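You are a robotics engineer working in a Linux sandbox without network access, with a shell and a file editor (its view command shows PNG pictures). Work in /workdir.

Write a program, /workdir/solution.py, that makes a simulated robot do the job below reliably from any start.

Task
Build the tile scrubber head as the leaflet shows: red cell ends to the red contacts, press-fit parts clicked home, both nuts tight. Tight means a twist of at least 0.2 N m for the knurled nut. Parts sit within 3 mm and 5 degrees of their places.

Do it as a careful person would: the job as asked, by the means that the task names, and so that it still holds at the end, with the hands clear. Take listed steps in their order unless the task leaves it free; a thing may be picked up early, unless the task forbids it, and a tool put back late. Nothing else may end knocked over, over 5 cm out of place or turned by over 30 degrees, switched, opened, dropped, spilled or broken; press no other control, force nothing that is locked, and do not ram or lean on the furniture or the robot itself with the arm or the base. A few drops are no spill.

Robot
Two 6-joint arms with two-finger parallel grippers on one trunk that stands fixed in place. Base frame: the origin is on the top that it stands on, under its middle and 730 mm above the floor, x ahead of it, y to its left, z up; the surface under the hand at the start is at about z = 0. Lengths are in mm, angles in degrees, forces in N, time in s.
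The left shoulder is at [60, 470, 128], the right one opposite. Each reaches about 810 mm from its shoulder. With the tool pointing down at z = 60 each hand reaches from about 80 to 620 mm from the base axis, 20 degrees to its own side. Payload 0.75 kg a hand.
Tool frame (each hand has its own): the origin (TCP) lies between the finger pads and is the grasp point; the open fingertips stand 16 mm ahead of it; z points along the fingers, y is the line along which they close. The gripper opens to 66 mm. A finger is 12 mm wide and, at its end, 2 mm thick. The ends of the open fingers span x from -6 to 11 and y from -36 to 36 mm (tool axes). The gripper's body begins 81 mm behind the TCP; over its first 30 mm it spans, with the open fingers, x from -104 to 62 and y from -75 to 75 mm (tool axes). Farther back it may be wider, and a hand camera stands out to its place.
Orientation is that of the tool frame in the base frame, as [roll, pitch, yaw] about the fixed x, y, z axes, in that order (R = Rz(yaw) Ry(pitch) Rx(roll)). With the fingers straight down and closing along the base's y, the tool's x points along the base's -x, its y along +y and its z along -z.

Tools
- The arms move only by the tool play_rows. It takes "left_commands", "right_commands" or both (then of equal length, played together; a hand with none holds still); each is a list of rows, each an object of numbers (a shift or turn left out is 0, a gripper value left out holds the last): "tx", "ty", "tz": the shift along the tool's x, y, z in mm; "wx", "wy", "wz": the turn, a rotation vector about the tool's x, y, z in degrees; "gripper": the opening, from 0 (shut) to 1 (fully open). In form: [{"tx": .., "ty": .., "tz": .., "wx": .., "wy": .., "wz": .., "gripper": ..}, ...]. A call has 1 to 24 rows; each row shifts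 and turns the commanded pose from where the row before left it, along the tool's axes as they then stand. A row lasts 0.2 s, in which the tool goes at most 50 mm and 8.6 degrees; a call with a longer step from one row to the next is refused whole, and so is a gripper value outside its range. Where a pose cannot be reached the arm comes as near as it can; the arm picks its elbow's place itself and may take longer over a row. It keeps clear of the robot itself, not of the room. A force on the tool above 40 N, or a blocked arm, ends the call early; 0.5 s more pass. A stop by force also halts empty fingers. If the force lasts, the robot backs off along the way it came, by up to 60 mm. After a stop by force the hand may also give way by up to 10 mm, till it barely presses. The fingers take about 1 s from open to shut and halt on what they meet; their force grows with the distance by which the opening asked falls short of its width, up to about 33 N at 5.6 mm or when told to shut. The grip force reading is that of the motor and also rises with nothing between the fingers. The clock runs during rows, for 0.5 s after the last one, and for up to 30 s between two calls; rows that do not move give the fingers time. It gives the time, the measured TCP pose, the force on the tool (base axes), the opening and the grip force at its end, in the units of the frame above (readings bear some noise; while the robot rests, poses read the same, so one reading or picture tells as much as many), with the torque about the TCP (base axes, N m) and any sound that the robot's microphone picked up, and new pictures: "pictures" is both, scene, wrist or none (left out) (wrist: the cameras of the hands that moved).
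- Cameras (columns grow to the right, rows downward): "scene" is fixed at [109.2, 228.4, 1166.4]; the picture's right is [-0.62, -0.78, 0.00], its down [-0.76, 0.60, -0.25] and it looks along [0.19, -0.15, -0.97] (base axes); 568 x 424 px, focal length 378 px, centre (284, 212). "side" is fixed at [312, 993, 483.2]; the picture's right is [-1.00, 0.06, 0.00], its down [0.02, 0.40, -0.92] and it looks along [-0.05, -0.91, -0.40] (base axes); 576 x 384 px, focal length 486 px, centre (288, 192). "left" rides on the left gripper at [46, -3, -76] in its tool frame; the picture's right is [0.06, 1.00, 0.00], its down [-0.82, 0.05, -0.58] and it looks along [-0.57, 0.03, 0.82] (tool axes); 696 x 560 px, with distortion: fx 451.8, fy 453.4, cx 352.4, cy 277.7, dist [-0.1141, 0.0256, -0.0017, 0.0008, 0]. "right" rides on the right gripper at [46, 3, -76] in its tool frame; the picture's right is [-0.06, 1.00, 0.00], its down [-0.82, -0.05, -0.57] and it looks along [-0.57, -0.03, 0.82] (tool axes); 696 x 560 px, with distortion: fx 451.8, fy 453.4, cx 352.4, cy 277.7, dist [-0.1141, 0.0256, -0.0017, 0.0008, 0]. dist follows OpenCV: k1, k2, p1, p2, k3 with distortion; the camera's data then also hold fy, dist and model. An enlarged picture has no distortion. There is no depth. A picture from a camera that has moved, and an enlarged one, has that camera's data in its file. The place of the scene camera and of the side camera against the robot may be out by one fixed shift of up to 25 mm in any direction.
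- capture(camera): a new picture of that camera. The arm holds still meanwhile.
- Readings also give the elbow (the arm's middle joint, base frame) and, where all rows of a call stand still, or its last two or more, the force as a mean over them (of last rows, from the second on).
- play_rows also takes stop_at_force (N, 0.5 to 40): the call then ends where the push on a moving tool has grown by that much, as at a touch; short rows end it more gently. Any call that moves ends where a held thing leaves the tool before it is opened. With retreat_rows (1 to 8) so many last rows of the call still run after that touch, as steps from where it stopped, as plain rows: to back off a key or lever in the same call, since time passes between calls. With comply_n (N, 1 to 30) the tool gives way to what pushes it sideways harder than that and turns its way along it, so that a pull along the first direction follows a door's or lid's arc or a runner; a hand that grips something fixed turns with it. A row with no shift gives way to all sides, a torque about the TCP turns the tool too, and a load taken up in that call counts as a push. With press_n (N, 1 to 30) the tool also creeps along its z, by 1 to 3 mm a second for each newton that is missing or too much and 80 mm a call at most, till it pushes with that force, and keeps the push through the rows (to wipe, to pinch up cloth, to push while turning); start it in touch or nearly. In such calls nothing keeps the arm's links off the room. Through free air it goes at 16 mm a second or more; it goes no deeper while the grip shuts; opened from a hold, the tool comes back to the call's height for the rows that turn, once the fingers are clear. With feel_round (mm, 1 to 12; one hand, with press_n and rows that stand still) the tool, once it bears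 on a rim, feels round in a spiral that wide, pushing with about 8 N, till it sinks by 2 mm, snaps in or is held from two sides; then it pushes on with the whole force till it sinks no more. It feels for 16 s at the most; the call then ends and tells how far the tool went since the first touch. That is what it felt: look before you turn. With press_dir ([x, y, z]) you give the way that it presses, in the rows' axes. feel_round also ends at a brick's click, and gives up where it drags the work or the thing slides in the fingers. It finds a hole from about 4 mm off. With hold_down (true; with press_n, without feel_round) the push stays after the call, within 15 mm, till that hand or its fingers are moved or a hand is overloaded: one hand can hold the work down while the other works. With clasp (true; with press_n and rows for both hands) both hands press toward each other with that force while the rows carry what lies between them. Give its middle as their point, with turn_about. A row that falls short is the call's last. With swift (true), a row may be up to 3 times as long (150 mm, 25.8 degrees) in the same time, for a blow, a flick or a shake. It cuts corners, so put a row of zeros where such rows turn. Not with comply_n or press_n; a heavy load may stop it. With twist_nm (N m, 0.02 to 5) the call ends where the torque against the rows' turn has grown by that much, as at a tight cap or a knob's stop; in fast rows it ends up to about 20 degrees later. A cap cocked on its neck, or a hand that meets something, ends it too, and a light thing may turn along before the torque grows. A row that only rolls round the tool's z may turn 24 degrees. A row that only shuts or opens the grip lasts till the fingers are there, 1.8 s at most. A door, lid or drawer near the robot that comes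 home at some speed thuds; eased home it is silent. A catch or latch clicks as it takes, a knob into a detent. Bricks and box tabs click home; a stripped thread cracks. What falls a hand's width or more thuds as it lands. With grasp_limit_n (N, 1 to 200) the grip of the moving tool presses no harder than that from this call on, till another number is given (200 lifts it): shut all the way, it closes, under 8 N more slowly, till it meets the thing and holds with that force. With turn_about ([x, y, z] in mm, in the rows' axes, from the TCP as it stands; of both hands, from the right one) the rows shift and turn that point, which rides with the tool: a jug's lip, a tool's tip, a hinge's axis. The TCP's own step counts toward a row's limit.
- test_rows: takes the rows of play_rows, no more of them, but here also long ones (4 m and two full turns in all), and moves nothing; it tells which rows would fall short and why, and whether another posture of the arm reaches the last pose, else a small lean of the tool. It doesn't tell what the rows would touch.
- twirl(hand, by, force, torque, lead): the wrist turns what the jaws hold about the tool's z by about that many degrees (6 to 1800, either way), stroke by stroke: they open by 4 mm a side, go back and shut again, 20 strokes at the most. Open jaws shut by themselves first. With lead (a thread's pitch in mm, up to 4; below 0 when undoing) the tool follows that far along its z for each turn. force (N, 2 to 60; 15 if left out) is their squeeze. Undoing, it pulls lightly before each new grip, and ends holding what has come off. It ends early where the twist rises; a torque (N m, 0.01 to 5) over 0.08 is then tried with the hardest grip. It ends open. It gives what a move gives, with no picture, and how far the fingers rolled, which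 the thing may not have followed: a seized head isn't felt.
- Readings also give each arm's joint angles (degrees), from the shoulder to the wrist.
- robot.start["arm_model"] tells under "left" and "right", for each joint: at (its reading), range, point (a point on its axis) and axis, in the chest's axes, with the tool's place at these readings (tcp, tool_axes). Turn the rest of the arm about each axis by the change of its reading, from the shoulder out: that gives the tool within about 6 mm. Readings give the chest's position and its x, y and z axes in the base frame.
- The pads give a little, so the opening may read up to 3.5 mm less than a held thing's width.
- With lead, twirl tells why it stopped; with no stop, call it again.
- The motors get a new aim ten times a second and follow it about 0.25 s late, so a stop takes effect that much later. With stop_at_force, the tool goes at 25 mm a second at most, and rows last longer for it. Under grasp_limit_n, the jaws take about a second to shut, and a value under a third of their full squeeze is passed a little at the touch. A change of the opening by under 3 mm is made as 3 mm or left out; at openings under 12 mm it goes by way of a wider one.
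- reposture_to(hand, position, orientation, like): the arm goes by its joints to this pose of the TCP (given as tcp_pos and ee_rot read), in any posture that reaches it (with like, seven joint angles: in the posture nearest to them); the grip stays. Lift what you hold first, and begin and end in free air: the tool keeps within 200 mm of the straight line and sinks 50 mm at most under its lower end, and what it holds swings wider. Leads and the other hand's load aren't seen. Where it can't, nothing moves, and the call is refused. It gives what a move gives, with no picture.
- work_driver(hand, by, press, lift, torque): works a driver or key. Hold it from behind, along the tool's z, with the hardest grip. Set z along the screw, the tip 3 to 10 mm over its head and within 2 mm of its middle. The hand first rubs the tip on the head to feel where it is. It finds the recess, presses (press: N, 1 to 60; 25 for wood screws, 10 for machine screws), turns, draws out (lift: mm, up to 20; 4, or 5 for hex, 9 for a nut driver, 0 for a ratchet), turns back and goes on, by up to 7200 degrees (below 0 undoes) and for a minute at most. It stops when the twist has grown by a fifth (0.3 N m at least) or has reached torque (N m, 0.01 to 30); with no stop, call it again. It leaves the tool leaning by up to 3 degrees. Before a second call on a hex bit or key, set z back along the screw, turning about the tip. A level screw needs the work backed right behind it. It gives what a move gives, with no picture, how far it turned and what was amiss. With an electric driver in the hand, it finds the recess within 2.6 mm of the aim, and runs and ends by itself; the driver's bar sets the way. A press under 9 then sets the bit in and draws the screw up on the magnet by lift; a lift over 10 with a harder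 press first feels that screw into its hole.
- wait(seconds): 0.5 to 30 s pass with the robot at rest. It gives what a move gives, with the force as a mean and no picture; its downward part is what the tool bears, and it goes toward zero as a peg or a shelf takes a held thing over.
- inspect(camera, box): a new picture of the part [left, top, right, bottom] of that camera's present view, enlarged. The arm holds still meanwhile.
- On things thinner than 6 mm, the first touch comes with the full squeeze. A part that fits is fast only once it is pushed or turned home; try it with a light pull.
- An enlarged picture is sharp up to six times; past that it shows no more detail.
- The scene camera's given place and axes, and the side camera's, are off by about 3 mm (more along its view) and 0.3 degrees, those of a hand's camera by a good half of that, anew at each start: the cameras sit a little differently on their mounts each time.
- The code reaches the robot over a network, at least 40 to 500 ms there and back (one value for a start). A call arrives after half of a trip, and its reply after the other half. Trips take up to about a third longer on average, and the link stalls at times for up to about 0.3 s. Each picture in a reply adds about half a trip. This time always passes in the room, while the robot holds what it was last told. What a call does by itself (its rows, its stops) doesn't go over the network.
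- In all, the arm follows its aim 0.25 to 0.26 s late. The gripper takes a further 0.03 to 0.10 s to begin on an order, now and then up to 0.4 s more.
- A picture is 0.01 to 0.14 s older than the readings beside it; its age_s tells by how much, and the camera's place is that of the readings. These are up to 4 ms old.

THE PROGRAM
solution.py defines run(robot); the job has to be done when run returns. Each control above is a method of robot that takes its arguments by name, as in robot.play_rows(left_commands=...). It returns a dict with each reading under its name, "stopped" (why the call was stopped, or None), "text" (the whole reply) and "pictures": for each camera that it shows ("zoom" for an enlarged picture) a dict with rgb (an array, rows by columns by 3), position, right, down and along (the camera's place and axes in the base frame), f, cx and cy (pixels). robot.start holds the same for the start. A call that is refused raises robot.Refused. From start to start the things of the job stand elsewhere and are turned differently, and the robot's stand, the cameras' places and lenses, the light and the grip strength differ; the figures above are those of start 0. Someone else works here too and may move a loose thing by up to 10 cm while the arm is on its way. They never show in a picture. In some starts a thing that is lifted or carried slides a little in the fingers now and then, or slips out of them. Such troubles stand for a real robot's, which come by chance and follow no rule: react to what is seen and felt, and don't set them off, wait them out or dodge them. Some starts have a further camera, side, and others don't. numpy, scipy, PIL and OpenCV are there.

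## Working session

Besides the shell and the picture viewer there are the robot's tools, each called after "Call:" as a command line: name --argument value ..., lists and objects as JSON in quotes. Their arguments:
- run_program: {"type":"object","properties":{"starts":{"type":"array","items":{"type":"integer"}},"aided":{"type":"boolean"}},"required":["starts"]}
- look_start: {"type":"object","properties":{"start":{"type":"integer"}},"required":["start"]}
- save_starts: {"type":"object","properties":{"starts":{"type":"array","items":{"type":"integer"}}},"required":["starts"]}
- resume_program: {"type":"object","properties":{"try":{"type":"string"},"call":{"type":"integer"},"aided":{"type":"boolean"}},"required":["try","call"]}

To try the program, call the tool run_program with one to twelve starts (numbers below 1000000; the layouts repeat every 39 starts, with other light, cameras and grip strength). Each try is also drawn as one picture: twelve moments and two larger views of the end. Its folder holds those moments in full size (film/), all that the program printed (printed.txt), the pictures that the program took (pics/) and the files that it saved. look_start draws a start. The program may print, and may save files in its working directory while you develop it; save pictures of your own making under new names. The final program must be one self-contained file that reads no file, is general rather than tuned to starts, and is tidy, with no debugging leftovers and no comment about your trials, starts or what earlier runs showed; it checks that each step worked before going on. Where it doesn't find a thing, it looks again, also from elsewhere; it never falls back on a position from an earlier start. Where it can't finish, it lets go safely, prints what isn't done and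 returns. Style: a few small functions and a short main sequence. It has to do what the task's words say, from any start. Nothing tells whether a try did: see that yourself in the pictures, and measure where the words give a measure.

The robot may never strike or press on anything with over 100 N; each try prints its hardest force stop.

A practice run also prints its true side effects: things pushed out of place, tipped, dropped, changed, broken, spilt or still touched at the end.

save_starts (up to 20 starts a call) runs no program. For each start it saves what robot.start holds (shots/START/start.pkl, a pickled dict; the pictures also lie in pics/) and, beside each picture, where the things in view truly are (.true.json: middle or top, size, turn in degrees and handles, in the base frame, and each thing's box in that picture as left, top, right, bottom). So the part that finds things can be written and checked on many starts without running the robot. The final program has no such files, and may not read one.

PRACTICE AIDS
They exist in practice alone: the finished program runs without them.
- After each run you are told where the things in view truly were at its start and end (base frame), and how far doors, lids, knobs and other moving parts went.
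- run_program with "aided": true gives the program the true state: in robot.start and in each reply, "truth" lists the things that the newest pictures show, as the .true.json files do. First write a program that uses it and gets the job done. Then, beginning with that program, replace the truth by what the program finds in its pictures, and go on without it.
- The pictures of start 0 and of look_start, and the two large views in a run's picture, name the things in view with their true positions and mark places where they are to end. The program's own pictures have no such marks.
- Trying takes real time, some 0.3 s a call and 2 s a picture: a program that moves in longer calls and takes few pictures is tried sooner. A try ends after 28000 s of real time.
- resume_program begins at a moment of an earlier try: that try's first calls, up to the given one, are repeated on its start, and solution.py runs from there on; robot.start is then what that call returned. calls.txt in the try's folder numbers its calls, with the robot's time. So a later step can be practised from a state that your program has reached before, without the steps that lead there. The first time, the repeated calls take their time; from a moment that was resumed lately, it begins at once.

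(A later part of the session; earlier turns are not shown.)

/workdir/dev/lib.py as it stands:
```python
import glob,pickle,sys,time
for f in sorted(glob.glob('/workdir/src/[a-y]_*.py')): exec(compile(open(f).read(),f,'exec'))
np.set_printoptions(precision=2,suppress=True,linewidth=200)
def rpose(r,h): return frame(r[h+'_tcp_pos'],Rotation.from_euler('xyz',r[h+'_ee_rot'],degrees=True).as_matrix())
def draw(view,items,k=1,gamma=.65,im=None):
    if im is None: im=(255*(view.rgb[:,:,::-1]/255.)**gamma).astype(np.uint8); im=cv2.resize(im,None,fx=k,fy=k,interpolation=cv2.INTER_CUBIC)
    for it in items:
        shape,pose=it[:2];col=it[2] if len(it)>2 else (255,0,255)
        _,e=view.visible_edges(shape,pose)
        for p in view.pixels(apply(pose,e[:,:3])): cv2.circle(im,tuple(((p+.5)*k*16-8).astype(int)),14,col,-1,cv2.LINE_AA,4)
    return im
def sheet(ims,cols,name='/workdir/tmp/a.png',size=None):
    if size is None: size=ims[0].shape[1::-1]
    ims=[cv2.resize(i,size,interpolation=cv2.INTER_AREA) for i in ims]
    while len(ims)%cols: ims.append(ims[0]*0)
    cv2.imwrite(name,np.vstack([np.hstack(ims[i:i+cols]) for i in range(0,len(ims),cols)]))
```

```bash
cd /workdir && cat dev/hooks.py dev/fake.py dev/build.py dev/ev.py
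```

```text
# ======== development hooks
import pickle,time,traceback
np.set_printoptions(precision=1,suppress=True,linewidth=200)
CALLS=[];EVENTS=[];LINES=[];NOW=[0.0];BENCH=[None]
def say(*a): LINES.append('%4d %6.1f '%(len(CALLS),NOW[0])+' '.join(str(x) for x in a))
class Rec:
    def __init__(s,r): s.r=r;s.start=r.start;s.Refused=r.Refused
    def __getattr__(s,name):
        def call(**k):
            r=getattr(s.r,name)(**k);NOW[0]=r.get('time',NOW[0])
            rec={a:b for a,b in r.items() if a!='pictures'};rec['pictures']={c:{a:b for a,b in p.items() if a!='rgb'} for c,p in (r.get('pictures') or {}).items()}
            CALLS.append((name,k,rec))
            if r.get('stopped'): say('STOPPED',r['stopped'])
            if 'out of reach' in r['text']: say('REACH')
            if name=='twirl': say('TWIRL',r['text'][:500].replace('\n',' | '))
            return r
        return call
def wrap(owner,name,after=None,before=None):
    f=owner[name] if isinstance(owner,dict) else getattr(owner,name)
    def g(*a,**k):
        c=before(*a,**k) if before else None
        try: r=f(*a,**k)
        except Setback as e:
            if not getattr(e,'said',0): say('SETBACK in',name,e);e.said=1
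            raise
        if after: after(r,c,*a,**k)
        return r
    if isinstance(owner,dict): owner[name]=g
    else: setattr(owner,name,g)
G=globals();LASTFIT=[None];LASTVIEW=[None]
def ev(tag,arm,view,items,**k):
    EVENTS.append(dict(tag=tag,call=view.call,hand=arm.hand,pose=view.pose.copy(),tool=arm.tool(),width=arm.width,board=view.board,items=[(n,p.copy()) for n,p in items],
      fitted=[(p.kind.name,p.pose.copy()) for p in BENCH[0].fitted],errors=arm.errors.copy(),joints=arm.joints,origin=arm.origin,**k))
def _hv(v,c,b,a): v.call=len(CALLS);LASTVIEW[0]=v
wrap(Bench,'hand_view',_hv)
wrap(Arm,'learn',lambda r,c,a,fit,*x:LASTFIT.__setitem__(0,fit))
def _reg(r,c,b,a,v): say('  register',r,'s%.2f'%LASTFIT[0].score if r else '',gap(c,a.tool()));ev('register',a,v,[],ok=r,prior=c)
wrap(Bench,'register',_reg,lambda b,a,v:a.tool())
FITS=[]
for n in ('search','recognise'): wrap(G,n,lambda r,c,*a,**k:FITS.append(r))
def _sight(r,c,b,a,p,thorough):
    f=max(FITS[-1:],key=lambda f:f.merit);say('  sight',p.kind.name,r,'T' if thorough else '','m%.2f s%.2f'%(f.merit,f.score),'tilt %.0f'%tilt_of(p.pose),p.middle,'moved',p.middle-apply(c[0],p.kind.middle),'arm',gap(c[1],a.tool()))
    ev('sight',a,LASTVIEW[0],[(p.kind.name,p.pose)],ok=r,prior=c[0],thorough=thorough,loose=[(q.kind.name,q.pose.copy()) for q in b.loose if q is not p]);FITS.clear()
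wrap(Bench,'sight',_sight,lambda b,a,p,thorough:(p.pose.copy(),a.tool()))
def _hold(f,c,a,v,*x):
    P=a.tool()@a.hold;say('  hold s%.2f'%f.score,'slid',gap(c,a.hold),'at',P[:3,3],'ax',P[:2,2]*57.3,'F',np.array(a.reply.get(a.hand+'_contact_force')),'w%.1f'%a.width)
    ev('hold',a,v,[(a.load.kind.name,P)],prior=a.tool()@c,score=f.score)
wrap(G,'check_hold',_hold,lambda a,*x:a.hold.copy())
wrap(G,'approach',lambda r,c,b,p,route:say(' grip',r[0].hand,'w%.0f tooltilt %.0f'%(r[2],180-tilt_of(r[1])),'q',r[0].solve(r[1]).round()))
wrap(Route,'place',lambda r,c,route,a:say(' place','SEAT' if r[1] else 'STAGE tilt %.0f'%tilt_of(r[0]),'tooltilt %.0f'%(180-tilt_of(r[0]@inv(a.hold))),'q',a.solve(r[0]@inv(a.hold)).round()))
wrap(Arm,'settle',lambda r,c,a,goal,*x,**k:say('  settle n%d'%(len(CALLS)-c),gap(goal,a.tool())),lambda *a,**k:len(CALLS))
wrap(Arm,'set_fingers',lambda r,c,a,o:say('  fingers %.0f -> %.1f'%(o,a.width),'tip',apply(a.tool(),(PAD,0,TIP))))
def _seated(f,c,b,a,seat,*x): say('  SEATED s%.2f'%f.score,gap(seat.pose,matched(seat.kind,f.pose,seat.pose)));ev('seated',a,LASTVIEW[0],[(seat.kind.name,f.pose)],seat=seat.pose)
wrap(G,'seated_pose',_seated)
wrap(G,'fit_part',None,lambda b,seat:say('PART',seat.kind.name,seat.pose[:3,3],'cpu %.0f'%time.process_time()))
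wrap(Bench,'survey',lambda r,c,b:say('survey origin',b.origin,'missing',[k.name for g in KIN for k in b.missing(g)]))
for n in ('pick','set_down','recover'): wrap(G,n)
def _init(r,c,b,robot): BENCH[0]=b
wrap(Bench,'__init__',_init)
_persist=persist;START=[None]
def persist(bench,step,*d,**k):
    if step is fit_part and PLAN.get(START[0]) is not None and [s is d[1] for s in bench.seats].index(True) not in PLAN[START[0]]: return
    if step is fit_part and KEEP_GOING:
        try: return _persist(bench,step,*d,tries=TRIES)
        except Setback as e:
            say('GAVE UP',e)
            for a in bench.arms:
                if a.load: raise
            return recover(bench)
    return _persist(bench,step,*d,**k)
_run=run
def run(robot):
    key=np.r_[robot.start['left_tcp_pos'],robot.start['right_tcp_pos'],robot.start['pictures']['scene']['position']]
    START[0]=next((s for s,k in KEYS.items() if norm(key-k)<.3),None)
    try: _run(Rec(robot))
    except Exception: say(traceback.format_exc());print(traceback.format_exc()[-600:])
    finally:
        say('END cpu %.0f'%time.process_time());open('trace.txt','w').write('\n'.join(LINES)+'\n')
        pickle.dump(dict(calls=CALLS,events=EVENTS,truth=robot.start.get('truth'),mounts={a.hand:a.mount for a in BENCH[0].arms}),open('log.pkl','wb'))
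exec(open('/workdir/dev/lib.py').read());exec(open('/workdir/src/z_main.py').read())
class Fake:
    def __init__(s,start):
        s.start=start;s.T={h:rpose(start,h) for h in SIDE};s.w={h:66. for h in SIDE};s.t=0;s.n=0;s.catch=10;s.worst=99
    def reply(s):
        r=dict(stopped=None,text='twist',pictures={h:None for h in SIDE},time=s.t);s.n+=1;s.t+=.8
        for h in SIDE:
            r[h+'_tcp_pos']=s.T[h][:3,3];r[h+'_ee_rot']=Rotation.from_matrix(s.T[h][:3,:3]).as_euler('xyz',degrees=True);r[h+'_gripper_width']=s.w[h]
            r[h+'_contact_force']=r[h+'_mean force']=r[h+'_moment']=[0,0,0]
        return r
    def play_rows(s,**k):
        for h in SIDE:
            for r in k.get(h+'_commands',[]):
                t=np.array([r.get(a,0) for a in ('tx','ty','tz')]);w=np.array([r.get(a,0) for a in ('wx','wy','wz')])
                assert norm(t)<=50 and norm(w)<=8.6
                s.T[h]=s.T[h]@frame(t,turn(w));s.t+=.2
                if 'gripper' in r: s.w[h]=66*r['gripper'] or s.catch
                q=inverse(h,s.T[h]);e=forward(h,q)
                if norm(gap(e[0],s.T[h]))>.01 or (q<LOWEST-8).any() or (q>HIGHEST+6).any(): print('   RANGE',h,q)
                if e[1][2][1]-B.origin[1]<-560 if B.origin is not None else 0: print('   ELBOW',e[1][2])
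        return s.reply()
    def reposture_to(s,hand,position,orientation,like): s.T[hand]=frame(position,Rotation.from_euler('xyz',orientation,degrees=True).as_matrix());return s.reply()
    def twirl(s,**k): return s.reply()
PLAY=PLAY*0
KINDS={k.name:k for g in KIN for k in g}
def survey(b):
    d=pickle.load(open(f'/workdir/tmp/survey{S}.pkl','rb'));b.origin=d[-1]
    for a in b.arms: a.origin=b.origin
    if not b.seats: b.loose=[Part(KINDS[n],p) for n,p in d[:-1]];b.seats=leaflet_steps([-1,-1])
class V:
    screens=[]
    def tone_at(s,p): return 0
Bench.survey=survey;Bench.hand_view=lambda b,a:(a.picture(),V())[1];Bench.register=lambda b,a,v:True
Bench.sight=lambda b,a,p,thorough:(a.picture(),True)[1];Bench.spot_parts=lambda *a:None
def check_hold(arm,view,doubt,screens=()): return Fit(arm.tool()@arm.hold,1)
def seated_pose(b,a,seat,pose): return Fit(seat.pose,1)
_ap=approach
def approach(b,p,r):
    a,t,w=_ap(b,p,r);b.robot.catch=w-1
    h=inv(p.pose)@t
    print('  pick %s tilt %.0f at %s: %s w%.0f tooltilt %.0f inhand %.0f q'%(p.kind.name,tilt_of(p.pose),p.middle.round(),a.hand,w,180-tilt_of(t),180-tilt_of(h)),a.solve(t).round(),'cost %.1f'%r.pick(p.pose)[0]);return a,t,w
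_pl=Route.place
def place(r,a):
    p,f=_pl(r,a);t=p@inv(a.hold);print('     ->','seat' if f else 'stage tilt %.0f'%tilt_of(p),'tooltilt %.0f'%(180-tilt_of(t)),a.solve(t).round(),'t=%.0f cpu %.0f'%(a.robot.t,time.process_time()-T0));return p,f
Route.place=place
for S in map(int,sys.argv[1:]):
    print('START',S);T0=time.process_time()
    L=pickle.load(open(f'/workdir/runs/010_start{S}/log.pkl','rb'));R=Fake(L['start']);B=Bench(R)
    for a in B.arms: a.reposture(PARK)
    B.survey()
    for a in B.arms: B.calibrate(a)
    for seat in B.seats:
        try: fit_part(B,seat)
        except Setback as e:
            print('  SETBACK',seat.kind.name,e)
            for a in B.arms: a.load=None
    print(' end t=%.0f calls %d cpu %.0f'%(R.t,R.n,time.process_time()-T0))
"""build.py [final] | build.py "{start:[seat indices]}" [extra.py]"""
import glob,sys,pickle,numpy as np
parts=[open(f).read().strip('\n') for f in sorted(glob.glob('/workdir/src/[a-z]_*.py'))]
s='\n\n\n'.join(parts)+'\n'
if sys.argv[1]!='final':
    keys={}
    for f in glob.glob('/workdir/shots/*/start.pkl'):
        r=pickle.load(open(f,'rb'));keys[int(f.split('/')[-2])]=[float(x) for x in np.r_[r['left_tcp_pos'],r['right_tcp_pos'],r['pictures']['scene']['position']]]
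    plan=eval(sys.argv[1])
    s+='\nKEYS=%r\nPLAN=%r\nKEEP_GOING=%r;TRIES=2\n'%({k:v for k,v in keys.items() if k in plan},plan,bool(plan))+open('/workdir/dev/hooks.py').read()
    for f in sys.argv[2:]: s+='\n'+open(f).read()
compile(s,'solution.py','exec');open('/workdir/solution.py','w').write(s);print(len(s.splitlines()),'lines')
exec(open('/workdir/dev/lib.py').read())
import json
KINDS={k.name:k for g in KIN for k in g}
class Run:
    def __init__(s,name):
        s.dir='/workdir/runs/%s_start%s'%tuple(name.split(':'));L=pickle.load(open(s.dir+'/log.pkl','rb'));s.__dict__.update(L)
    def pic(s,call,cam):
        p=dict(s.calls[call-1][2]['pictures'][cam]);k=sum(cam in c[2]['pictures'] for c in s.calls[:call-1])
        f=sorted((int(f.split('/')[-1].split('_')[0]),f) for f in glob.glob('%s/pics/*_%s.png'%(s.dir,cam)) if '/000_' not in f)[k][1];p['rgb']=cv2.imread(f)[:,:,::-1].copy();return p
    def view(s,e):
        scr=[(sh,e['tool']@frame((0,k*e['width']/2,0)),1.2) for sh,k in zip(FINGERS,(-1,1))]
        v=View(s.pic(e['call'],e['hand']),e['tool']@s.mounts[e['hand']] if e['tag']!='sight' else e['pose'],scr,e['board']);return v
    def assembly(s,e): return Group([(HOUSING,np.eye(4))]+[(KINDS[n].rough,p) for n,p in e['fitted']])
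    def true_origin(s):
        c=[t for t in s.truth if t['name']=='battery cell'][0]['centre'];return np.array([round((c[0]+123-45)/50)*50+45,round((c[1]-60-5)/50)*50+5,17.])
    def true(s,e,name,near):
        T=[t for t in s.calls[e['call']-1][2].get('truth',[]) if t['name']==name]
        if not T: return None
        t=dict(min(T,key=lambda t:norm(np.array(t['centre'])-s.true_origin()-near)));t['at']=np.array(t['centre'])-s.true_origin();return t
def crop(v,im,point,half,k):
    x,y=(v.pixels(point)*k).astype(int);h=int(half*k);im=np.pad(im,((2000,2000),(2000,2000),(0,0)));x,y=np.clip([x,y],-1000,2400)+2000
    return im[y-h:y+h,x-h:x+h].copy()
def show(specs,cols=4,size=400,tags=('sight','hold','seated'),full=False):
    ims=[]
    for spec in specs:
        name,calls=spec.rsplit(':',1);R=Run(name)
        for c in map(int,calls.split(',')):
            E=[e for e in R.events if e['call']==c and e['tag'] in tags] or [e for e in R.events if e['call']==c]
            e=E[-1];v=R.view(e);items=[(KINDS[n].shape,p) for n,p in e['items']]
            im=draw(v,items+([(R.assembly(e),np.eye(4),(0,255,0))] if e['tag']!='sight' and full else []),k=2)
            if items and not full:
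                K=KINDS[e['items'][0][0]];m=apply(items[0][1],K.middle);im=crop(v,im,m,min(280,1.7*K.radius*v.scale_at(m)),2)
            im=cv2.resize(im,(size,size if not full else size*560//696),interpolation=cv2.INTER_AREA);cv2.putText(im,'%s:%d %s'%(name,c,e['tag']),(4,14),0,.5,(255,255,255));ims.append(im)
    sheet(ims,cols)
if __name__=='__main__':
    a=[x for x in sys.argv[1:] if x!='full'];show(a,*((3,620) if 'full' in sys.argv else (5,360)),full='full' in sys.argv)
```

```bash
cd /workdir && cat src/a_geom.py src/c_view.py dev/lib.py
```

```text
"""Builds the tile scrubber head with two soft arms, guided by model fits in the camera pictures."""
import collections
import functools
import itertools
import math

import cv2
import numpy as np
from scipy.optimize import linear_sum_assignment
from scipy.spatial import ConvexHull, cKDTree
from scipy.spatial.transform import Rotation

# ---------------------------------------------------------------- poses and arm kinematics

UP = np.array([0.0, 0.0, 1.0])
SIDE = {"left": -1, "right": 1}
UPPER_ARM, ELBOW_OFFSET, FOREARM, WRIST_TO_TCP = 300.0, 60.0, 300.0, 200.0


def turn(vector):
    """Rotation matrix of a rotation vector in degrees."""
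    return cv2.Rodrigues(np.radians(np.asarray(vector, float)))[0]


def turn_of(rotation):
    """Rotation vector, in degrees, of a rotation matrix."""
    return Rotation.from_matrix(rotation[:3, :3]).as_rotvec(degrees=True)


def rx(angle):
    return turn([angle, 0, 0])


def ry(angle):
    return turn([0, angle, 0])


def rz(angle):
    return turn([0, 0, angle])


def frame(position=(0, 0, 0), rotation=np.eye(3)):
    pose = np.eye(4)
    pose[:3, :3], pose[:3, 3] = rotation, position
    return pose


def inv(pose):
    return frame(-pose[:3, :3].T @ pose[:3, 3], pose[:3, :3].T)


def apply(pose, points):
    return np.asarray(points, float) @ pose[:3, :3].T + pose[:3, 3]


def shifted(pose, shift):
    return frame(pose[:3, 3] + shift, pose[:3, :3])


def nudged(pose, step):
    """The pose after a shift and a turn about its own origin, both along the outer axes."""
    return frame(pose[:3, 3] + step[:3], turn(step[3:]) @ pose[:3, :3])


def gap(pose, goal):
    """The step that `nudged` needs to bring pose to goal."""
    return np.r_[goal[:3, 3] - pose[:3, 3], turn_of(goal[:3, :3] @ pose[:3, :3].T)]


def norm(vector):
    return np.linalg.norm(vector, axis=-1)


def unit(vector):
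    return vector / np.maximum(norm(vector), 1e-9)[..., None]


def tilt_of(pose):
    return math.degrees(math.acos(np.clip(pose[2, 2], -1, 1)))


def shoulder(hand):
    return np.array([60.0, -470.0 * SIDE[hand], 128.0])


def forward(hand, joints):
    """Tool pose, and a point and the direction of each joint's axis."""
    side, rotation, point = SIDE[hand], np.eye(3), shoulder(hand)
    spin, bend = np.array([0.0, 0.0, side]), np.array([0.0, 1.0, 0.0])
    links = [(spin, (0, 0, 0)), (bend, (ELBOW_OFFSET, 0, UPPER_ARM)), (bend, (0, 0, FOREARM)),
             (spin, (0, 0, 0)), (bend, (0, 0, 0)), (spin, (0, 0, WRIST_TO_TCP))]
    points, axes = [], []
    for angle, (axis, link) in zip(joints, links):
        points.append(point)
        axes.append(rotation @ axis)
        rotation = rotation @ turn(axis * angle)
        point = point + rotation @ link
    return frame(point, rotation), np.array(points), np.array(axes)


def jacobian(hand, joints, point):
    """Shift (mm) and turn (degrees) of a point that rides with the tool, for one degree of each joint."""
    _, points, axes = forward(hand, joints)
    return np.vstack([np.radians(np.cross(axes, point - points)).T, axes.T])


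def inverse(hand, poses):
    """Joint angles for tool poses, with the elbow up and the wrist bent down; out of reach, the arm is nearly stretched."""
    side = SIDE[hand]
    x, y, z = np.moveaxis(poses[..., :3, 3] - WRIST_TO_TCP * poses[..., :3, 2] - shoulder(hand), -1, 0)
    upper, crank = math.hypot(UPPER_ARM, ELBOW_OFFSET), math.atan2(ELBOW_OFFSET, UPPER_ARM)
    cosine = (x * x + y * y + z * z - upper ** 2 - FOREARM ** 2) / (2 * upper * FOREARM)
    bend, heading = np.arccos(np.clip(cosine, -0.99, 0.99)), np.arctan2(y, x)
    lean = np.arctan2(np.hypot(x, y), z) - np.arctan2(FOREARM * np.sin(bend), upper + FOREARM * np.cos(bend)) - crank
    pitch = lean + bend + crank
    across = np.stack([-np.sin(heading), np.cos(heading), 0 * heading], -1)
    along = np.stack([np.cos(heading) * np.sin(pitch), np.sin(heading) * np.sin(pitch), np.cos(pitch)], -1)
    wrist = np.stack([np.cross(across, along), across, along], -2) @ poses[..., :3, :3]
    return np.degrees(np.stack([
        side * heading, lean, bend + crank, side * np.arctan2(wrist[..., 1, 2], wrist[..., 0, 2]),
        np.arccos(np.clip(wrist[..., 2, 2], -1, 1)), side * np.arctan2(wrist[..., 2, 1], -wrist[..., 2, 0])], -1))
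# ---------------------------------------------------------------- pictures and model fits

TONES = np.array([[0.33, 0.33, 0.33], [1.3, -1.3, 0.0], [0.55, 0.55, -1.1]], np.float32)
PALETTE = {  # lightness, redness and yellowness, against the board's
    "board": [(0, 0, 0), (-0.6, 0.02, 0.05), (-0.3, 0.2, 0.05)],
    "table": [(0.1, -0.1, -0.21), (-0.25, -0.09, -0.18), (-0.7, -0.07, -0.14)],
    "grey": [(0.1, -0.24, -0.42), (-0.1, -0.24, -0.42)],
    "dark": [(-0.35, -0.22, -0.39), (-0.7, -0.22, -0.39), (-1.2, -0.17, -0.3)],
    "white": [(0.15, -0.18, -0.3), (0.45, -0.19, -0.31), (0.5, -0.23, -0.4)],
    "yellow": [(0, 0.05, 0.55), (-0.1, 0.03, 1.0), (-0.7, 0.08, 0.55), (0.4, -0.05, 0.45)],
    "orange": [(-0.2, 0.54, 0.74), (-0.5, 0.62, 1.1), (0.1, 0.38, 0.4)],
    "red": [(-0.42, 1.09, 0.24), (0, 0.6, -0.05)],
    "green": [(-0.45, -1.1, -0.24), (-0.1, -0.8, -0.25)],
    "blue": [(-0.1, -0.65, -1.05), (0.3, -0.4, -0.75)],
    "teal": [(-0.2, -1.03, -0.76), (-0.8, -0.85, -0.6)],
}
TONE_STEP, TONE_CELLS = np.array([0.08, 0.025, 0.025], np.float32), np.array([41, 121, 121])


@functools.cache
def colour_table():
    """The index of the nearest palette colour for each cell of tones."""
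    names = np.array([index for index, tones in enumerate(PALETTE.values()) for _ in tones], np.uint8)
    cells = (np.moveaxis(np.indices(TONE_CELLS), 0, -1) - TONE_CELLS // 2) * TONE_STEP
    weights = [0.3, 1, 1]
    return names[cKDTree(np.vstack(list(PALETTE.values())) * weights).query(cells * weights)[1]]


class View:
    """One picture with its camera's pose, the board's tone in that camera, and what stands in the way."""

    def __init__(self, picture, pose=None, screens=(), board=None):
        self.rgb, self.screens, self.board = picture["rgb"], list(screens), board
        self.pose = camera_pose(picture) if pose is None else pose
        self.focal = np.array([picture["f"], picture.get("fy", picture["f"])])
        self.centre = np.array([picture["cx"], picture["cy"]]) - 0.5
        self.distortion = np.array(picture.get("dist", np.zeros(5)), float)
        self.size = np.array(self.rgb.shape[1::-1])
        self.tones = np.log(cv2.GaussianBlur(self.rgb.astype(np.float32), (0, 0), 0.9) + 14) @ TONES.T
        self.slopes = [cv2.Sobel(self.tones, cv2.CV_32F, x, 1 - x, scale=1 / 8) for x in (1, 0)]
        self.grain = float(np.median(norm(self.slopes[0][::4, ::4])))
        self._blurred = {}

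    def move(self, correction):
        """Moves the camera, and the screens that ride with it."""
        self.pose = correction @ self.pose
        self.screens = [(shape, correction @ pose, margin) for shape, pose, margin in self.screens]

    def blurred(self, stride):
        """The slopes, spread so far that a search with this stride misses no edge."""
        if stride not in self._blurred:
            sigma = 0.5 * stride
            self._blurred[stride] = [cv2.GaussianBlur(s, (0, 0), sigma) * math.sqrt(1 + sigma) for s in self.slopes]
        return self._blurred[stride]

    def tone_at(self, points):
        """The commonest warm tone at these points."""
        x, y = self.pixels(points[self.shows(points)]).astype(int).T
        tones = self.tones[y, x]
        kin = (norm((tones[:, None] - tones)[..., 1:]) < 0.05) & (tones[:, 2] > 0.15)
        return np.median(tones[kin[kin.sum(axis=1).argmax()]], axis=0)

    def colours(self):
        """Each pixel's index in the palette."""
        cells = np.clip((self.tones - self.board) / TONE_STEP + TONE_CELLS / 2, 0, TONE_CELLS - 1).astype(np.int16)
        return colour_table()[cells[..., 0], cells[..., 1], cells[..., 2]]

    def sharp(self):
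        """Which pixels lie on a clear edge."""
        return np.hypot(*(norm(slope) for slope in self.slopes)) > 0.02 + 3 * self.grain

    def likeness(self, colours):
        """1 where the picture has one of these colours, -1 where not, 0 where the view is blocked or a shiny part may mirror."""
        like = np.array([1 if name in colours else 0 if name == "table" and "shiny" in colours else -1 for name in PALETTE], np.int8)
        like = like[self.colours]
        for shape, pose, _ in self.screens:
            self.paint(like, shape, pose, 0)
        return like

    def paint(self, canvas, shape, pose, value):
        for solid in shape.solids:
            fill(canvas, self.pixels(apply(pose, solid)), value)

    def pixels(self, points):
        local = apply(inv(self.pose), points)
        flat = local[..., :2] / np.maximum(local[..., 2:], 5.0)
        x, y = flat[..., 0], flat[..., 1]
        k1, k2, p1, p2, _ = self.distortion
        square = np.minimum(x * x + y * y, 2.0)
        skew = np.stack([2 * p1 * x * y + p2 * (square + 2 * x * x), p1 * (square + 2 * y * y) + 2 * p2 * x * y], -1)
        return (flat * (1 + k1 * square + k2 * square ** 2)[..., None] + skew) * self.focal + self.centre

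    def on_plane(self, pixels, z):
        """Where the rays through these pixels meet the level plane at height z."""
        flat = cv2.undistortPoints(((np.reshape(pixels, (-1, 1, 2)) - self.centre) / self.focal), np.eye(3), self.distortion)
        rays = np.c_[flat[:, 0], np.ones(len(flat))] @ self.pose[:3, :3].T
        return self.pose[:3, 3] + rays * ((z - self.pose[2, 3]) / np.minimum(rays[:, 2], -0.05))[:, None]

    def scale_at(self, point):
        """Pixels for one millimetre at this point."""
        return self.focal[0] / max((point - self.pose[:3, 3]) @ self.pose[:3, 2], 20.0)

    def shows(self, points, border=4):
        pixels = self.pixels(points)
        inside = ((pixels > border) & (pixels < self.size - 1 - border)).all(axis=1)
        for shape, pose, margin in self.screens:
            back = inv(pose)
            inside[inside] = ~shape.hides(apply(back, self.pose[:3, 3]), apply(back, points[inside]), margin)
        return inside

    def visible_edges(self, shape, pose):
        """Indices, and point, tangent and weight, of the shape's edge samples that the camera sees."""
        eye = apply(inv(pose), self.pose[:3, 3])
        edges = shape.candidates(eye)
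        endwise = np.abs((unit(eye - edges[:, :3]) * edges[:, 3:6]).sum(1)) > 0.94
        index = np.flatnonzero((edges[:, 6] > 0) & ~endwise)
        index = index[self.shows(apply(pose, edges[index, :3]))]
        index = index[~shape.hides(eye, edges[index, :3])]
        return index, edges[index]

    def trace(self, edges, pose):
        """World points, pixels and picture normals of edge samples."""
        points = apply(pose, edges[:, :3])
        pixels = self.pixels(points)
        along = unit(self.pixels(points + 0.2 * edges[:, 3:6] @ pose[:3, :3].T) - pixels)
        return points, pixels, along[:, ::-1] * [1, -1]

    def strength(self, pixels, normals, slopes=None):
        """From 0 to 1, how clear an edge with these normals lies at these pixels (samples x offsets)."""
        grid = pixels.astype(np.float32)
        gx, gy = (cv2.remap(s, grid, None, cv2.INTER_LINEAR) for s in slopes or self.slopes)
        nx, ny = normals[:, 0, None, None].astype(np.float32), normals[:, 1, None, None].astype(np.float32)
        across, along = norm(gx * nx + gy * ny), norm(gx * ny - gy * nx)
        clear = np.maximum(across - 0.9 * along - 0.5 * self.grain, 0)
        return clear / (clear + 0.02 + self.grain)

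    def match(self, pixels, normals, reach):
        """Offset along each normal to the best edge within reach, and that edge's strength."""
        offsets = np.arange(-math.ceil(reach) - 1, math.ceil(reach) + 1.1, 0.5 if reach < 6 else 1.0)
        profile = self.strength(pixels[:, None] + offsets[:, None] * normals[:, None], normals)
        before, middle, after = profile[:, :-2], profile[:, 1:-1], profile[:, 2:]
        peaks = middle * ((middle >= before) & (middle > after))
        best = np.argmax(peaks * np.exp(-0.5 * (offsets[1:-1] / (0.6 * reach)) ** 2), axis=1)
        before, middle, after, peak = (a[np.arange(len(best)), best] for a in (before, middle, after, peaks))
        vertex = np.clip(0.5 * (before - after) / np.minimum(before - 2 * middle + after, -1e-6), -0.5, 0.5)
        return offsets[1:-1][best] + vertex * (offsets[1] - offsets[0]), peak

    def pull(self, points, normals, pivot):
        """How far each edge sample moves along its normal for each unit of a `nudged` step about pivot."""
        pixels = self.pixels(points)
        shift = np.stack([((self.pixels(points + 0.1 * axis) - pixels) * normals).sum(1) * 10 for axis in np.eye(3)], 1)
        return np.c_[shift, np.radians(np.cross(points - pivot, shift))]


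def fill(canvas, pixels, value):
    cv2.fillConvexPoly(canvas, cv2.convexHull((pixels * 8).astype(np.int32)), value, shift=3)


def camera_pose(picture):
    axes = np.column_stack([picture["right"], picture["down"], picture["along"]])
    return frame(picture["position"], Rotation.from_matrix(axes).as_matrix())


class Fit:
    """A shape's pose in a picture, the share and the length (mm) of its edges that agree, and their information matrix."""

    def __init__(self, pose, score=0.0, evidence=-1e3, information=np.zeros((6, 6))):
        self.pose, self.score, self.evidence, self.information = pose, score, evidence, information


def refine(view, shape, pose, prior, stiffness, reaches=(8, 5, 3, 2, 2)):
    """Pulls a pose onto the picture's edges; stiffness is the information matrix of the prior pose."""
    for reach in reaches:
        _, edges = view.visible_edges(shape, pose)
        if len(edges) < 12:
            return Fit(pose)
        points, pixels, normals = view.trace(edges, pose)
        offsets, strength = view.match(pixels, normals, reach)
        pull, step, off = view.pull(points, normals, pose[:3, 3]), np.zeros(6), gap(prior, pose)
        for width in (0.6 * reach, 0.4 * reach, 0.3 * reach):
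            weight = edges[:, 6] * strength / (1 + ((offsets - pull @ step) / width) ** 2) ** 2
            information = (pull.T * weight) @ pull / max(1.0, 0.15 * reach ** 2)
            drive = (pull.T * weight) @ offsets / max(1.0, 0.15 * reach ** 2)
            step = np.linalg.solve(information + stiffness, drive - stiffness @ off)
        pose = nudged(pose, step)
    agreement = strength * np.exp(-0.5 * ((offsets - pull @ step) / 1.2) ** 2)
    cell = max(2.0, shape.spacing * view.scale_at(pose[:3, 3]))
    _, index, crowd = np.unique((pixels // cell) @ [1, 4096], return_inverse=True, return_counts=True)
    evidence = ((agreement - 0.25) / crowd[index]).sum() * cell / view.scale_at(pose[:3, 3])
    return Fit(pose, float(np.average(agreement, weights=edges[:, 6])), evidence, information)


def firmness(shift, angle):
    """Information matrix for these standard deviations, in mm and degrees."""
    return np.diag(1 / np.r_[np.broadcast_to(shift, 3), np.broadcast_to(angle, 3)].astype(float) ** 2)


def best_shifts(view, shape, pose, reach, stride, count=1):
    """Scores and pixel shifts of the best places for the shape's edges within reach pixels."""
    _, edges = view.visible_edges(shape, pose)
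    if len(edges) < 12:
        return []
    edges = edges[::max(1, len(edges) // 150)]
    _, pixels, normals = view.trace(edges, pose)
    steps = np.arange(-(reach // stride), reach // stride + 1) * stride
    shifts = np.stack(np.meshgrid(steps, steps), -1).reshape(-1, 2)
    scores = edges[:, 6] @ view.strength(pixels[:, None] + shifts, normals, view.blurred(stride)) / edges[:, 6].sum()
    table = scores.reshape(len(steps), -1).astype(np.float32)
    peaks = np.flatnonzero(table == cv2.dilate(table, np.ones((3, 3))))
    return [(scores[i], shifts[i]) for i in peaks[np.argsort(-scores[peaks])][:count]]
import glob,pickle,sys,time
for f in sorted(glob.glob('/workdir/src/[a-y]_*.py')): exec(compile(open(f).read(),f,'exec'))
np.set_printoptions(precision=2,suppress=True,linewidth=200)
def rpose(r,h): return frame(r[h+'_tcp_pos'],Rotation.from_euler('xyz',r[h+'_ee_rot'],degrees=True).as_matrix())
def draw(view,items,k=1,gamma=.65,im=None):
    if im is None: im=(255*(view.rgb[:,:,::-1]/255.)**gamma).astype(np.uint8); im=cv2.resize(im,None,fx=k,fy=k,interpolation=cv2.INTER_CUBIC)
    for it in items:
        shape,pose=it[:2];col=it[2] if len(it)>2 else (255,0,255)
        _,e=view.visible_edges(shape,pose)
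        for p in view.pixels(apply(pose,e[:,:3])): cv2.circle(im,tuple(((p+.5)*k*16-8).astype(int)),14,col,-1,cv2.LINE_AA,4)
    return im
def sheet(ims,cols,name='/workdir/tmp/a.png',size=None):
    if size is None: size=ims[0].shape[1::-1]
    ims=[cv2.resize(i,size,interpolation=cv2.INTER_AREA) for i in ims]
    while len(ims)%cols: ims.append(ims[0]*0)
    cv2.imwrite(name,np.vstack([np.hstack(ims[i:i+cols]) for i in range(0,len(ims),cols)]))
```

```bash
cd /workdir && grep -n "" runs/011_start0/trace.txt | sed -n 1,90p | cut -c1-220; ls runs; ls shots
```

```text
1:  15    5.6 survey origin [392.9   5.1  17. ] missing []
2:  17   27.3   register True s0.70 [-1.9  2.8 -1.7 -0.   1.2 -0.6]
3:  19   32.2   register True s0.70 [ 0.5  0.5 -0.   0.1  0.   0.1]
4:  21   38.7   register True s0.71 [-0.4 -0.4  0.4 -0.   0.  -0. ]
5:  25   54.0   register True s0.73 [-8.3  4.2  4.6  5.3  2.2 -2.5]
6:  27   59.0   register True s0.75 [ 0.1 -0.2  0.3  0.2  0.1 -0. ]
7:  29   65.7   register True s0.75 [ 0.8 -0.7  0.9 -0.   0.1 -0.1]
8:  29   65.7 PART fuse [44. 78. 25.] cpu 13
9:  33   79.7   sight fuse True T m0.93 s0.67 tilt 90 [111.5 172.2   7.1] moved [ 0.5 -0.2  0.1] arm [ 0.7  0.3 -0.9  0.  -0.1 -0. ]
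10:  33   79.7  grip left w20 tooltilt 0 q [34. 41. 64. -1. 75. 62.]
11:  35   83.0   sight fuse True  m1.04 s0.65 tilt 90 [112.9 172.1   6.9] moved [ 1.4 -0.1 -0.2] arm [ 0.7 -0.4  1.8 -0.2 -0.2 -0. ]
12:  36   85.3   settle n1 [-0.6 -0.7 -2.3  0.3  0.4 -0.1]
13:  38   88.6   settle n1 [-0.3 -0.7  0.4  0.1  0.3 -0.1]
14:  39   90.4   fingers 0 -> 18.8 tip [107.5 169.4   2.8]
15:  41   93.3   hold s0.71 slid [ 0.2 -0.   1.5  0.5  3.3  0.6] at [123.4 178.1  27. ] ax [-50.8 -26.3] F [ 2.2 -2.2 -6.5] w18.8
16:  41   93.3  place STAGE tilt 90 tooltilt 3 q [  76.   44.   62.    2.   73. -104.]
17:  44  103.2   hold s0.60 slid [ 0.3 -0.1 -0.9  0.1 -0.8 -0.2] at [-222.7  -63.7    6.1] ax [57.3  0.1] F [-0.6  6.1  3.6] w18.8
18:  46  107.7   settle n2 [-0.1  0.2 -1.4  0.1 -0.   0. ]
19:  49  111.8   fingers 31 -> 30.8 tip [-206.7  -59.6  -13.5]
20:  53  121.1   sight fuse True T m0.90 s0.69 tilt 90 [-212.6  -61.7  -10.1] moved [-0.6 -1.7 -0.1] arm [ 0.3  1.5  2.7  0.5  0.1 -0. ]
21:  53  121.1  grip right w20 tooltilt 45 q [  57.   44.   76.   31.   93. -135.]
22:  56  126.2   sight fuse True  m0.93 s0.70 tilt 90 [-211.2  -61.7  -10.1] moved [1.3 0.  0.1] arm [-0.1  0.   0.   0.1 -0.  -0. ]
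23:  58  130.6   settle n2 [-0.6 -1.4 -5.3 -0.7  0.1 -0.1]
24:  60  133.3   fingers 0 -> 18.9 tip [-204.   -60.9  -12.2]
25:  62  136.3   hold s0.85 slid [-0.2 -0.1 -0.2  0.   0.1  0.2] at [-223.6  -59.4   15.2] ax [57.3 -0.4] F [ 2.3  4.9 -6.7] w18.9
26:  62  136.3  place STAGE tilt 0 tooltilt 44 q [ 91.  18. 121. -75.  43. -65.]
27:  64  143.2   hold s0.79 slid [ 0.4 -0.  -0.2 -0.1  0.5  0.1] at [-213.9  -59.1   -1.4] ax [-0.2 -0.7] F [-0.5  3.3  5. ] w18.9
28:  65  145.5   settle n1 [ 1.   0.8 -1.2  0.2  0.1 -0.3]
29:  68  149.5   fingers 31 -> 30.9 tip [-208.7  -60.8   -0.9]
30:  72  160.2   sight fuse True T m0.71 s0.73 tilt 0 [-212.7  -58.    -4. ] moved [-0.7  2.  -0. ] arm [ 0.3 -0.6  1.  -0.2 -0.1  0. ]
31:  72  160.2  grip left w14 tooltilt 0 q [77. 44. 61. -1. 75. 18.]
32:  74  163.6   sight fuse True  m0.72 s0.68 tilt 0 [-212.1  -59.1   -4.2] moved [ 0.6 -1.  -0.1] arm [ 0.1 -0.2  1.5 -0.2 -0.   0. ]
33:  78  171.8   settle n3 [ 0.6  2.1 -2.3  0.5  0.2  0.2]
34:  79  173.2   fingers 0 -> 12.7 tip [-212.   -57.6   -7.6]
35:  81  176.1   hold s0.67 slid [-0.7 -0.   1.7  0.5 -1.1 -0.4] at [-211.4  -60.8    3.8] ax [-0.2  1.2] F [ 1.1 -1.8 -6.7] w12.7
36:  81  176.1  place SEAT tooltilt 2 q [ 45.  41.  58.   0.  80. 136.]
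37:  84  184.4   register True s0.61 [-0.3  0.1 -1.1  0.1 -0.  -0. ]
38:  84  184.4   hold s0.61 slid [ 0.9 -0.1 -0.7 -0.4  0.7 -0.2] at [44.5 78.1 48.7] ax [0.3 0.7] F [-8.4  7.7  0.5] w12.7
39:  88  193.5   settle n4 [-1.  -0.1 -2.1  0.3  0.3 -0.1]
40:  89  194.5   register True s0.59 [-0.2  0.1 -0.4  0.  -0.  -0. ]
41:  89  194.5   hold s0.60 slid [-0.1 -0.   0.2  0.1 -0.2  0.3] at [42.5 77.  35.4] ax [0.1 0.1] F [-1.1  1.1  3.1] w12.7
42:  93  203.3   settle n4 [ 0.3 -0.6  0.8 -0.1 -0.1  0.1]
43:  94  204.3   register True s0.60 [ 0.  -0.1 -0.  -0.  -0.  -0. ]
44:  94  204.3   hold s0.63 slid [ 0.2  0.  -0.2 -0.   0.   0.2] at [44.6 76.8 38.9] ax [-0.4  0.3] F [ 2.2 -2.1  6. ] w12.7
45:  96  207.3   register True s0.60 [ 0.2  0.1 -0.2  0.  -0.  -0. ]
46:  96  207.3   hold s0.67 slid [-0.1 -0.   0.   0.  -0.4  0. ] at [44.2 77.7 32.8] ax [-0.1 -0.5] F [-13.3  14.4   5.2] w12.7
47:  98  210.2   register True s0.58 [ 0.1  0.3 -0.1  0.  -0.  -0. ]
48:  98  210.2   hold s0.73 slid [ 0.2  0.1 -0.1 -0.2  0.5 -0.1] at [44.1 77.8 27.8] ax [-0.3  0.3] F [ 6.5 -6.4 13.8] w12.7
49: 100  212.6   register True s0.59 [-0.1 -0.1  0.   0.  -0.  -0. ]
50: 100  212.6   hold s0.74 slid [-0.2  0.   0.4 -0.  -0.1 -0.2] at [44. 78. 27.] ax [-0.2  0.2] F [ 6.2 -5.5 15.1] w12.7
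51: 102  215.1   register True s0.59 [ 0.1  0.   0.1  0.  -0.1 -0. ]
52: 102  215.1   hold s0.72 slid [ 0.   0.1 -0.  -0.2  0.1 -0.2] at [43.9 78.  24.8] ax [-0.2  0.3] F [-1.5  2.2 15.2] w12.7
53: 103  217.1 STOPPED stopped in row 3 (left hand): the force on the tool passed its limit at 40 N (the readings are from after the stop); the commanded pose is now the measured one
54: 103  217.1 SETBACK in fit_part stopped in row 3 (left hand): the force on the tool passed its limit at 40 N (the readings are from after the stop); the commanded pose is now the measured one
55: 105  220.4 PART fuse [44. 78. 25.] cpu 18
56: 105  220.4  place SEAT tooltilt 1 q [ 46.  41.  58.  -0.  80. 136.]
57: 107  222.9   register False  [0. 0. 0. 0. 0. 0.]
58: 107  222.9   hold s0.62 slid [-0.3 -0.   0.   0.1 -0.9 -0. ] at [44.6 78.3 54. ] ax [-0.5 -0.4] F [-1.6  2.2  0.7] w12.7
59: 111  231.9   settle n4 [-0.5 -1.2 -1.2 -0.1  0.1  0.2]
60: 112  232.9   register False  [0. 0. 0. 0. 0. 0.]
61: 112  232.9   hold s0.64 slid [ 0.1  0.1 -0.  -0.1  0.3  0.1] at [43.7 76.3 36.6] ax [-0.2  0.8] F [2.2 0.8 6.5] w12.7
62: 116  241.9   settle n4 [-0.8 -0.7  0.7 -0.1  0.1 -0.2]
63: 117  242.8   register False  [0. 0. 0. 0. 0. 0.]
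64: 117  242.8   hold s0.62 slid [ 0.1 -0.  -0.2  0.1  0.  -0. ] at [43.5 77.  38.7] ax [-0.2  0.4] F [ 1.  -3.   2.7] w12.7
65: 121  251.8   settle n4 [ 0.5  1.3 -0.3  0.1 -0.1  0.2]
66: 122  252.8   register False  [0. 0. 0. 0. 0. 0.]
67: 122  252.8   hold s0.63 slid [-0.2 -0.   0.1 -0.  -0.5 -0. ] at [45.  79.1 37.9] ax [-0.4 -0.2] F [ 2.5 -0.9  9.6] w12.7
68: 126  261.9   settle n4 [ 0.  -0.4 -1.3  0.  -0.1 -0.1]
69: 127  262.8   register False  [0. 0. 0. 0. 0. 0.]
70: 127  262.8   hold s0.62 slid [ 0.1 -0.  -0.1 -0.1  0.1  0.2] at [44.5 77.2 37.1] ax [-0.4  0.4] F [ 5.6 -3.2  7.1] w12.7
71: 129  266.1   register False  [0. 0. 0. 0. 0. 0.]
72: 129  266.1   hold s0.73 slid [ 0.   0.  -0.1 -0.  -0.   0. ] at [43.8 77.4 31.5] ax [0.2 0.2] F [ 4.6 -1.8  2.9] w12.7
73: 131  269.0   register True s0.59 [ 0.5 -0.3 -0.5 -0.  -0.1 -0. ]
74: 131  269.0   hold s0.73 slid [-0.1  0.1  0.2  0.   0.  -0.3] at [44.  77.9 26.6] ax [ 0.3 -0.1] F [ 4.7 -1.9 12.7] w12.7
75: 133  271.5   register True s0.60 [ 0.1  0.1 -0.1 -0.  -0.   0. ]
76: 133  271.5   hold s0.73 slid [ 0.   0.   0.  -0.1  0.1  0. ] at [43.9 77.9 26.2] ax [0.4 0.3] F [ 7.8 -5.  13.6] w12.7
77: 135  274.0   register True s0.59 [ 0.1  0.2  0.1  0.  -0.   0. ]
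78: 135  274.0   hold s0.72 slid [-0.1  0.   0.3 -0.1 -0.   0.1] at [43.8 78.  24.6] ax [0.4 0.2] F [ 5.7 -3.2 16.1] w12.7
79: 137  276.5   register True s0.61 [ 0.2  0.   0.1 -0.  -0.  -0. ]
80: 137  276.5   hold s0.73 slid [-0.1 -0.   0.2  0.1 -0.  -0. ] at [43.8 78.1 24.3] ax [0.2 0.4] F [ 13.7 -12.9  29.2] w12.7
81: 139  278.9   fingers 20 -> 19.7 tip [43.3 77.5 36.7]
82: 141  281.8   register True s0.55 [ 0.1 -0.2 -0.5  0.1 -0.1 -0. ]
83: 141  281.8   SEATED s0.74 [-0.2 -0.1  0.1  0.   0.3 -0.8]
84: 141  281.8 PART idler gear [ 0.  18.  40.1] cpu 20
85: 143  286.2   sight idler gear True T m1.05 s0.58 tilt 0 [137.1 245.6  20.2] moved [ 0.  -3.3 12.7] arm [ 0.2  0.2 -1.2  0.1  0.1  0.1]
86: 143  286.2  grip left w14 tooltilt 0 q [25. 37. 68. -1. 75. 84.]
87: 145  289.5   sight idler gear True  m0.97 s0.54 tilt 2 [137.  245.2  16.6] moved [-0.2 -0.4 -3.6] arm [-0.  -0.  -0.8  0.1  0.1  0. ]
88: 147  292.4   fingers 0 -> 0.0 tip [136.  244.1  14.8]
89: 149  294.7   fingers 21 -> 21.0 tip [135.4 244.8  15.3]
90: 149  294.7 SETBACK in pick the fingers missed the part
002_start1
003_start2
004_start0
005_start0
005_start1
005_start2
006_start0
006_start1
006_start2
006_start3
006_start4
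006_start7
006_start9
007_start0
007_start18
007_start8
007_start9
008_start0
008_start9
009_start0
009_start9
010_start0
010_start1
010_start2
010_start3
010_start4
010_start5
010_start6
010_start7
010_start8
010_start9
011_start0
011_start1
011_start2
011_start3
011_start5
011_start8
011_start9
0
1
10
11
12
13
14
15
16
17
18
19
2
3
4
5
6
7
8
9
```

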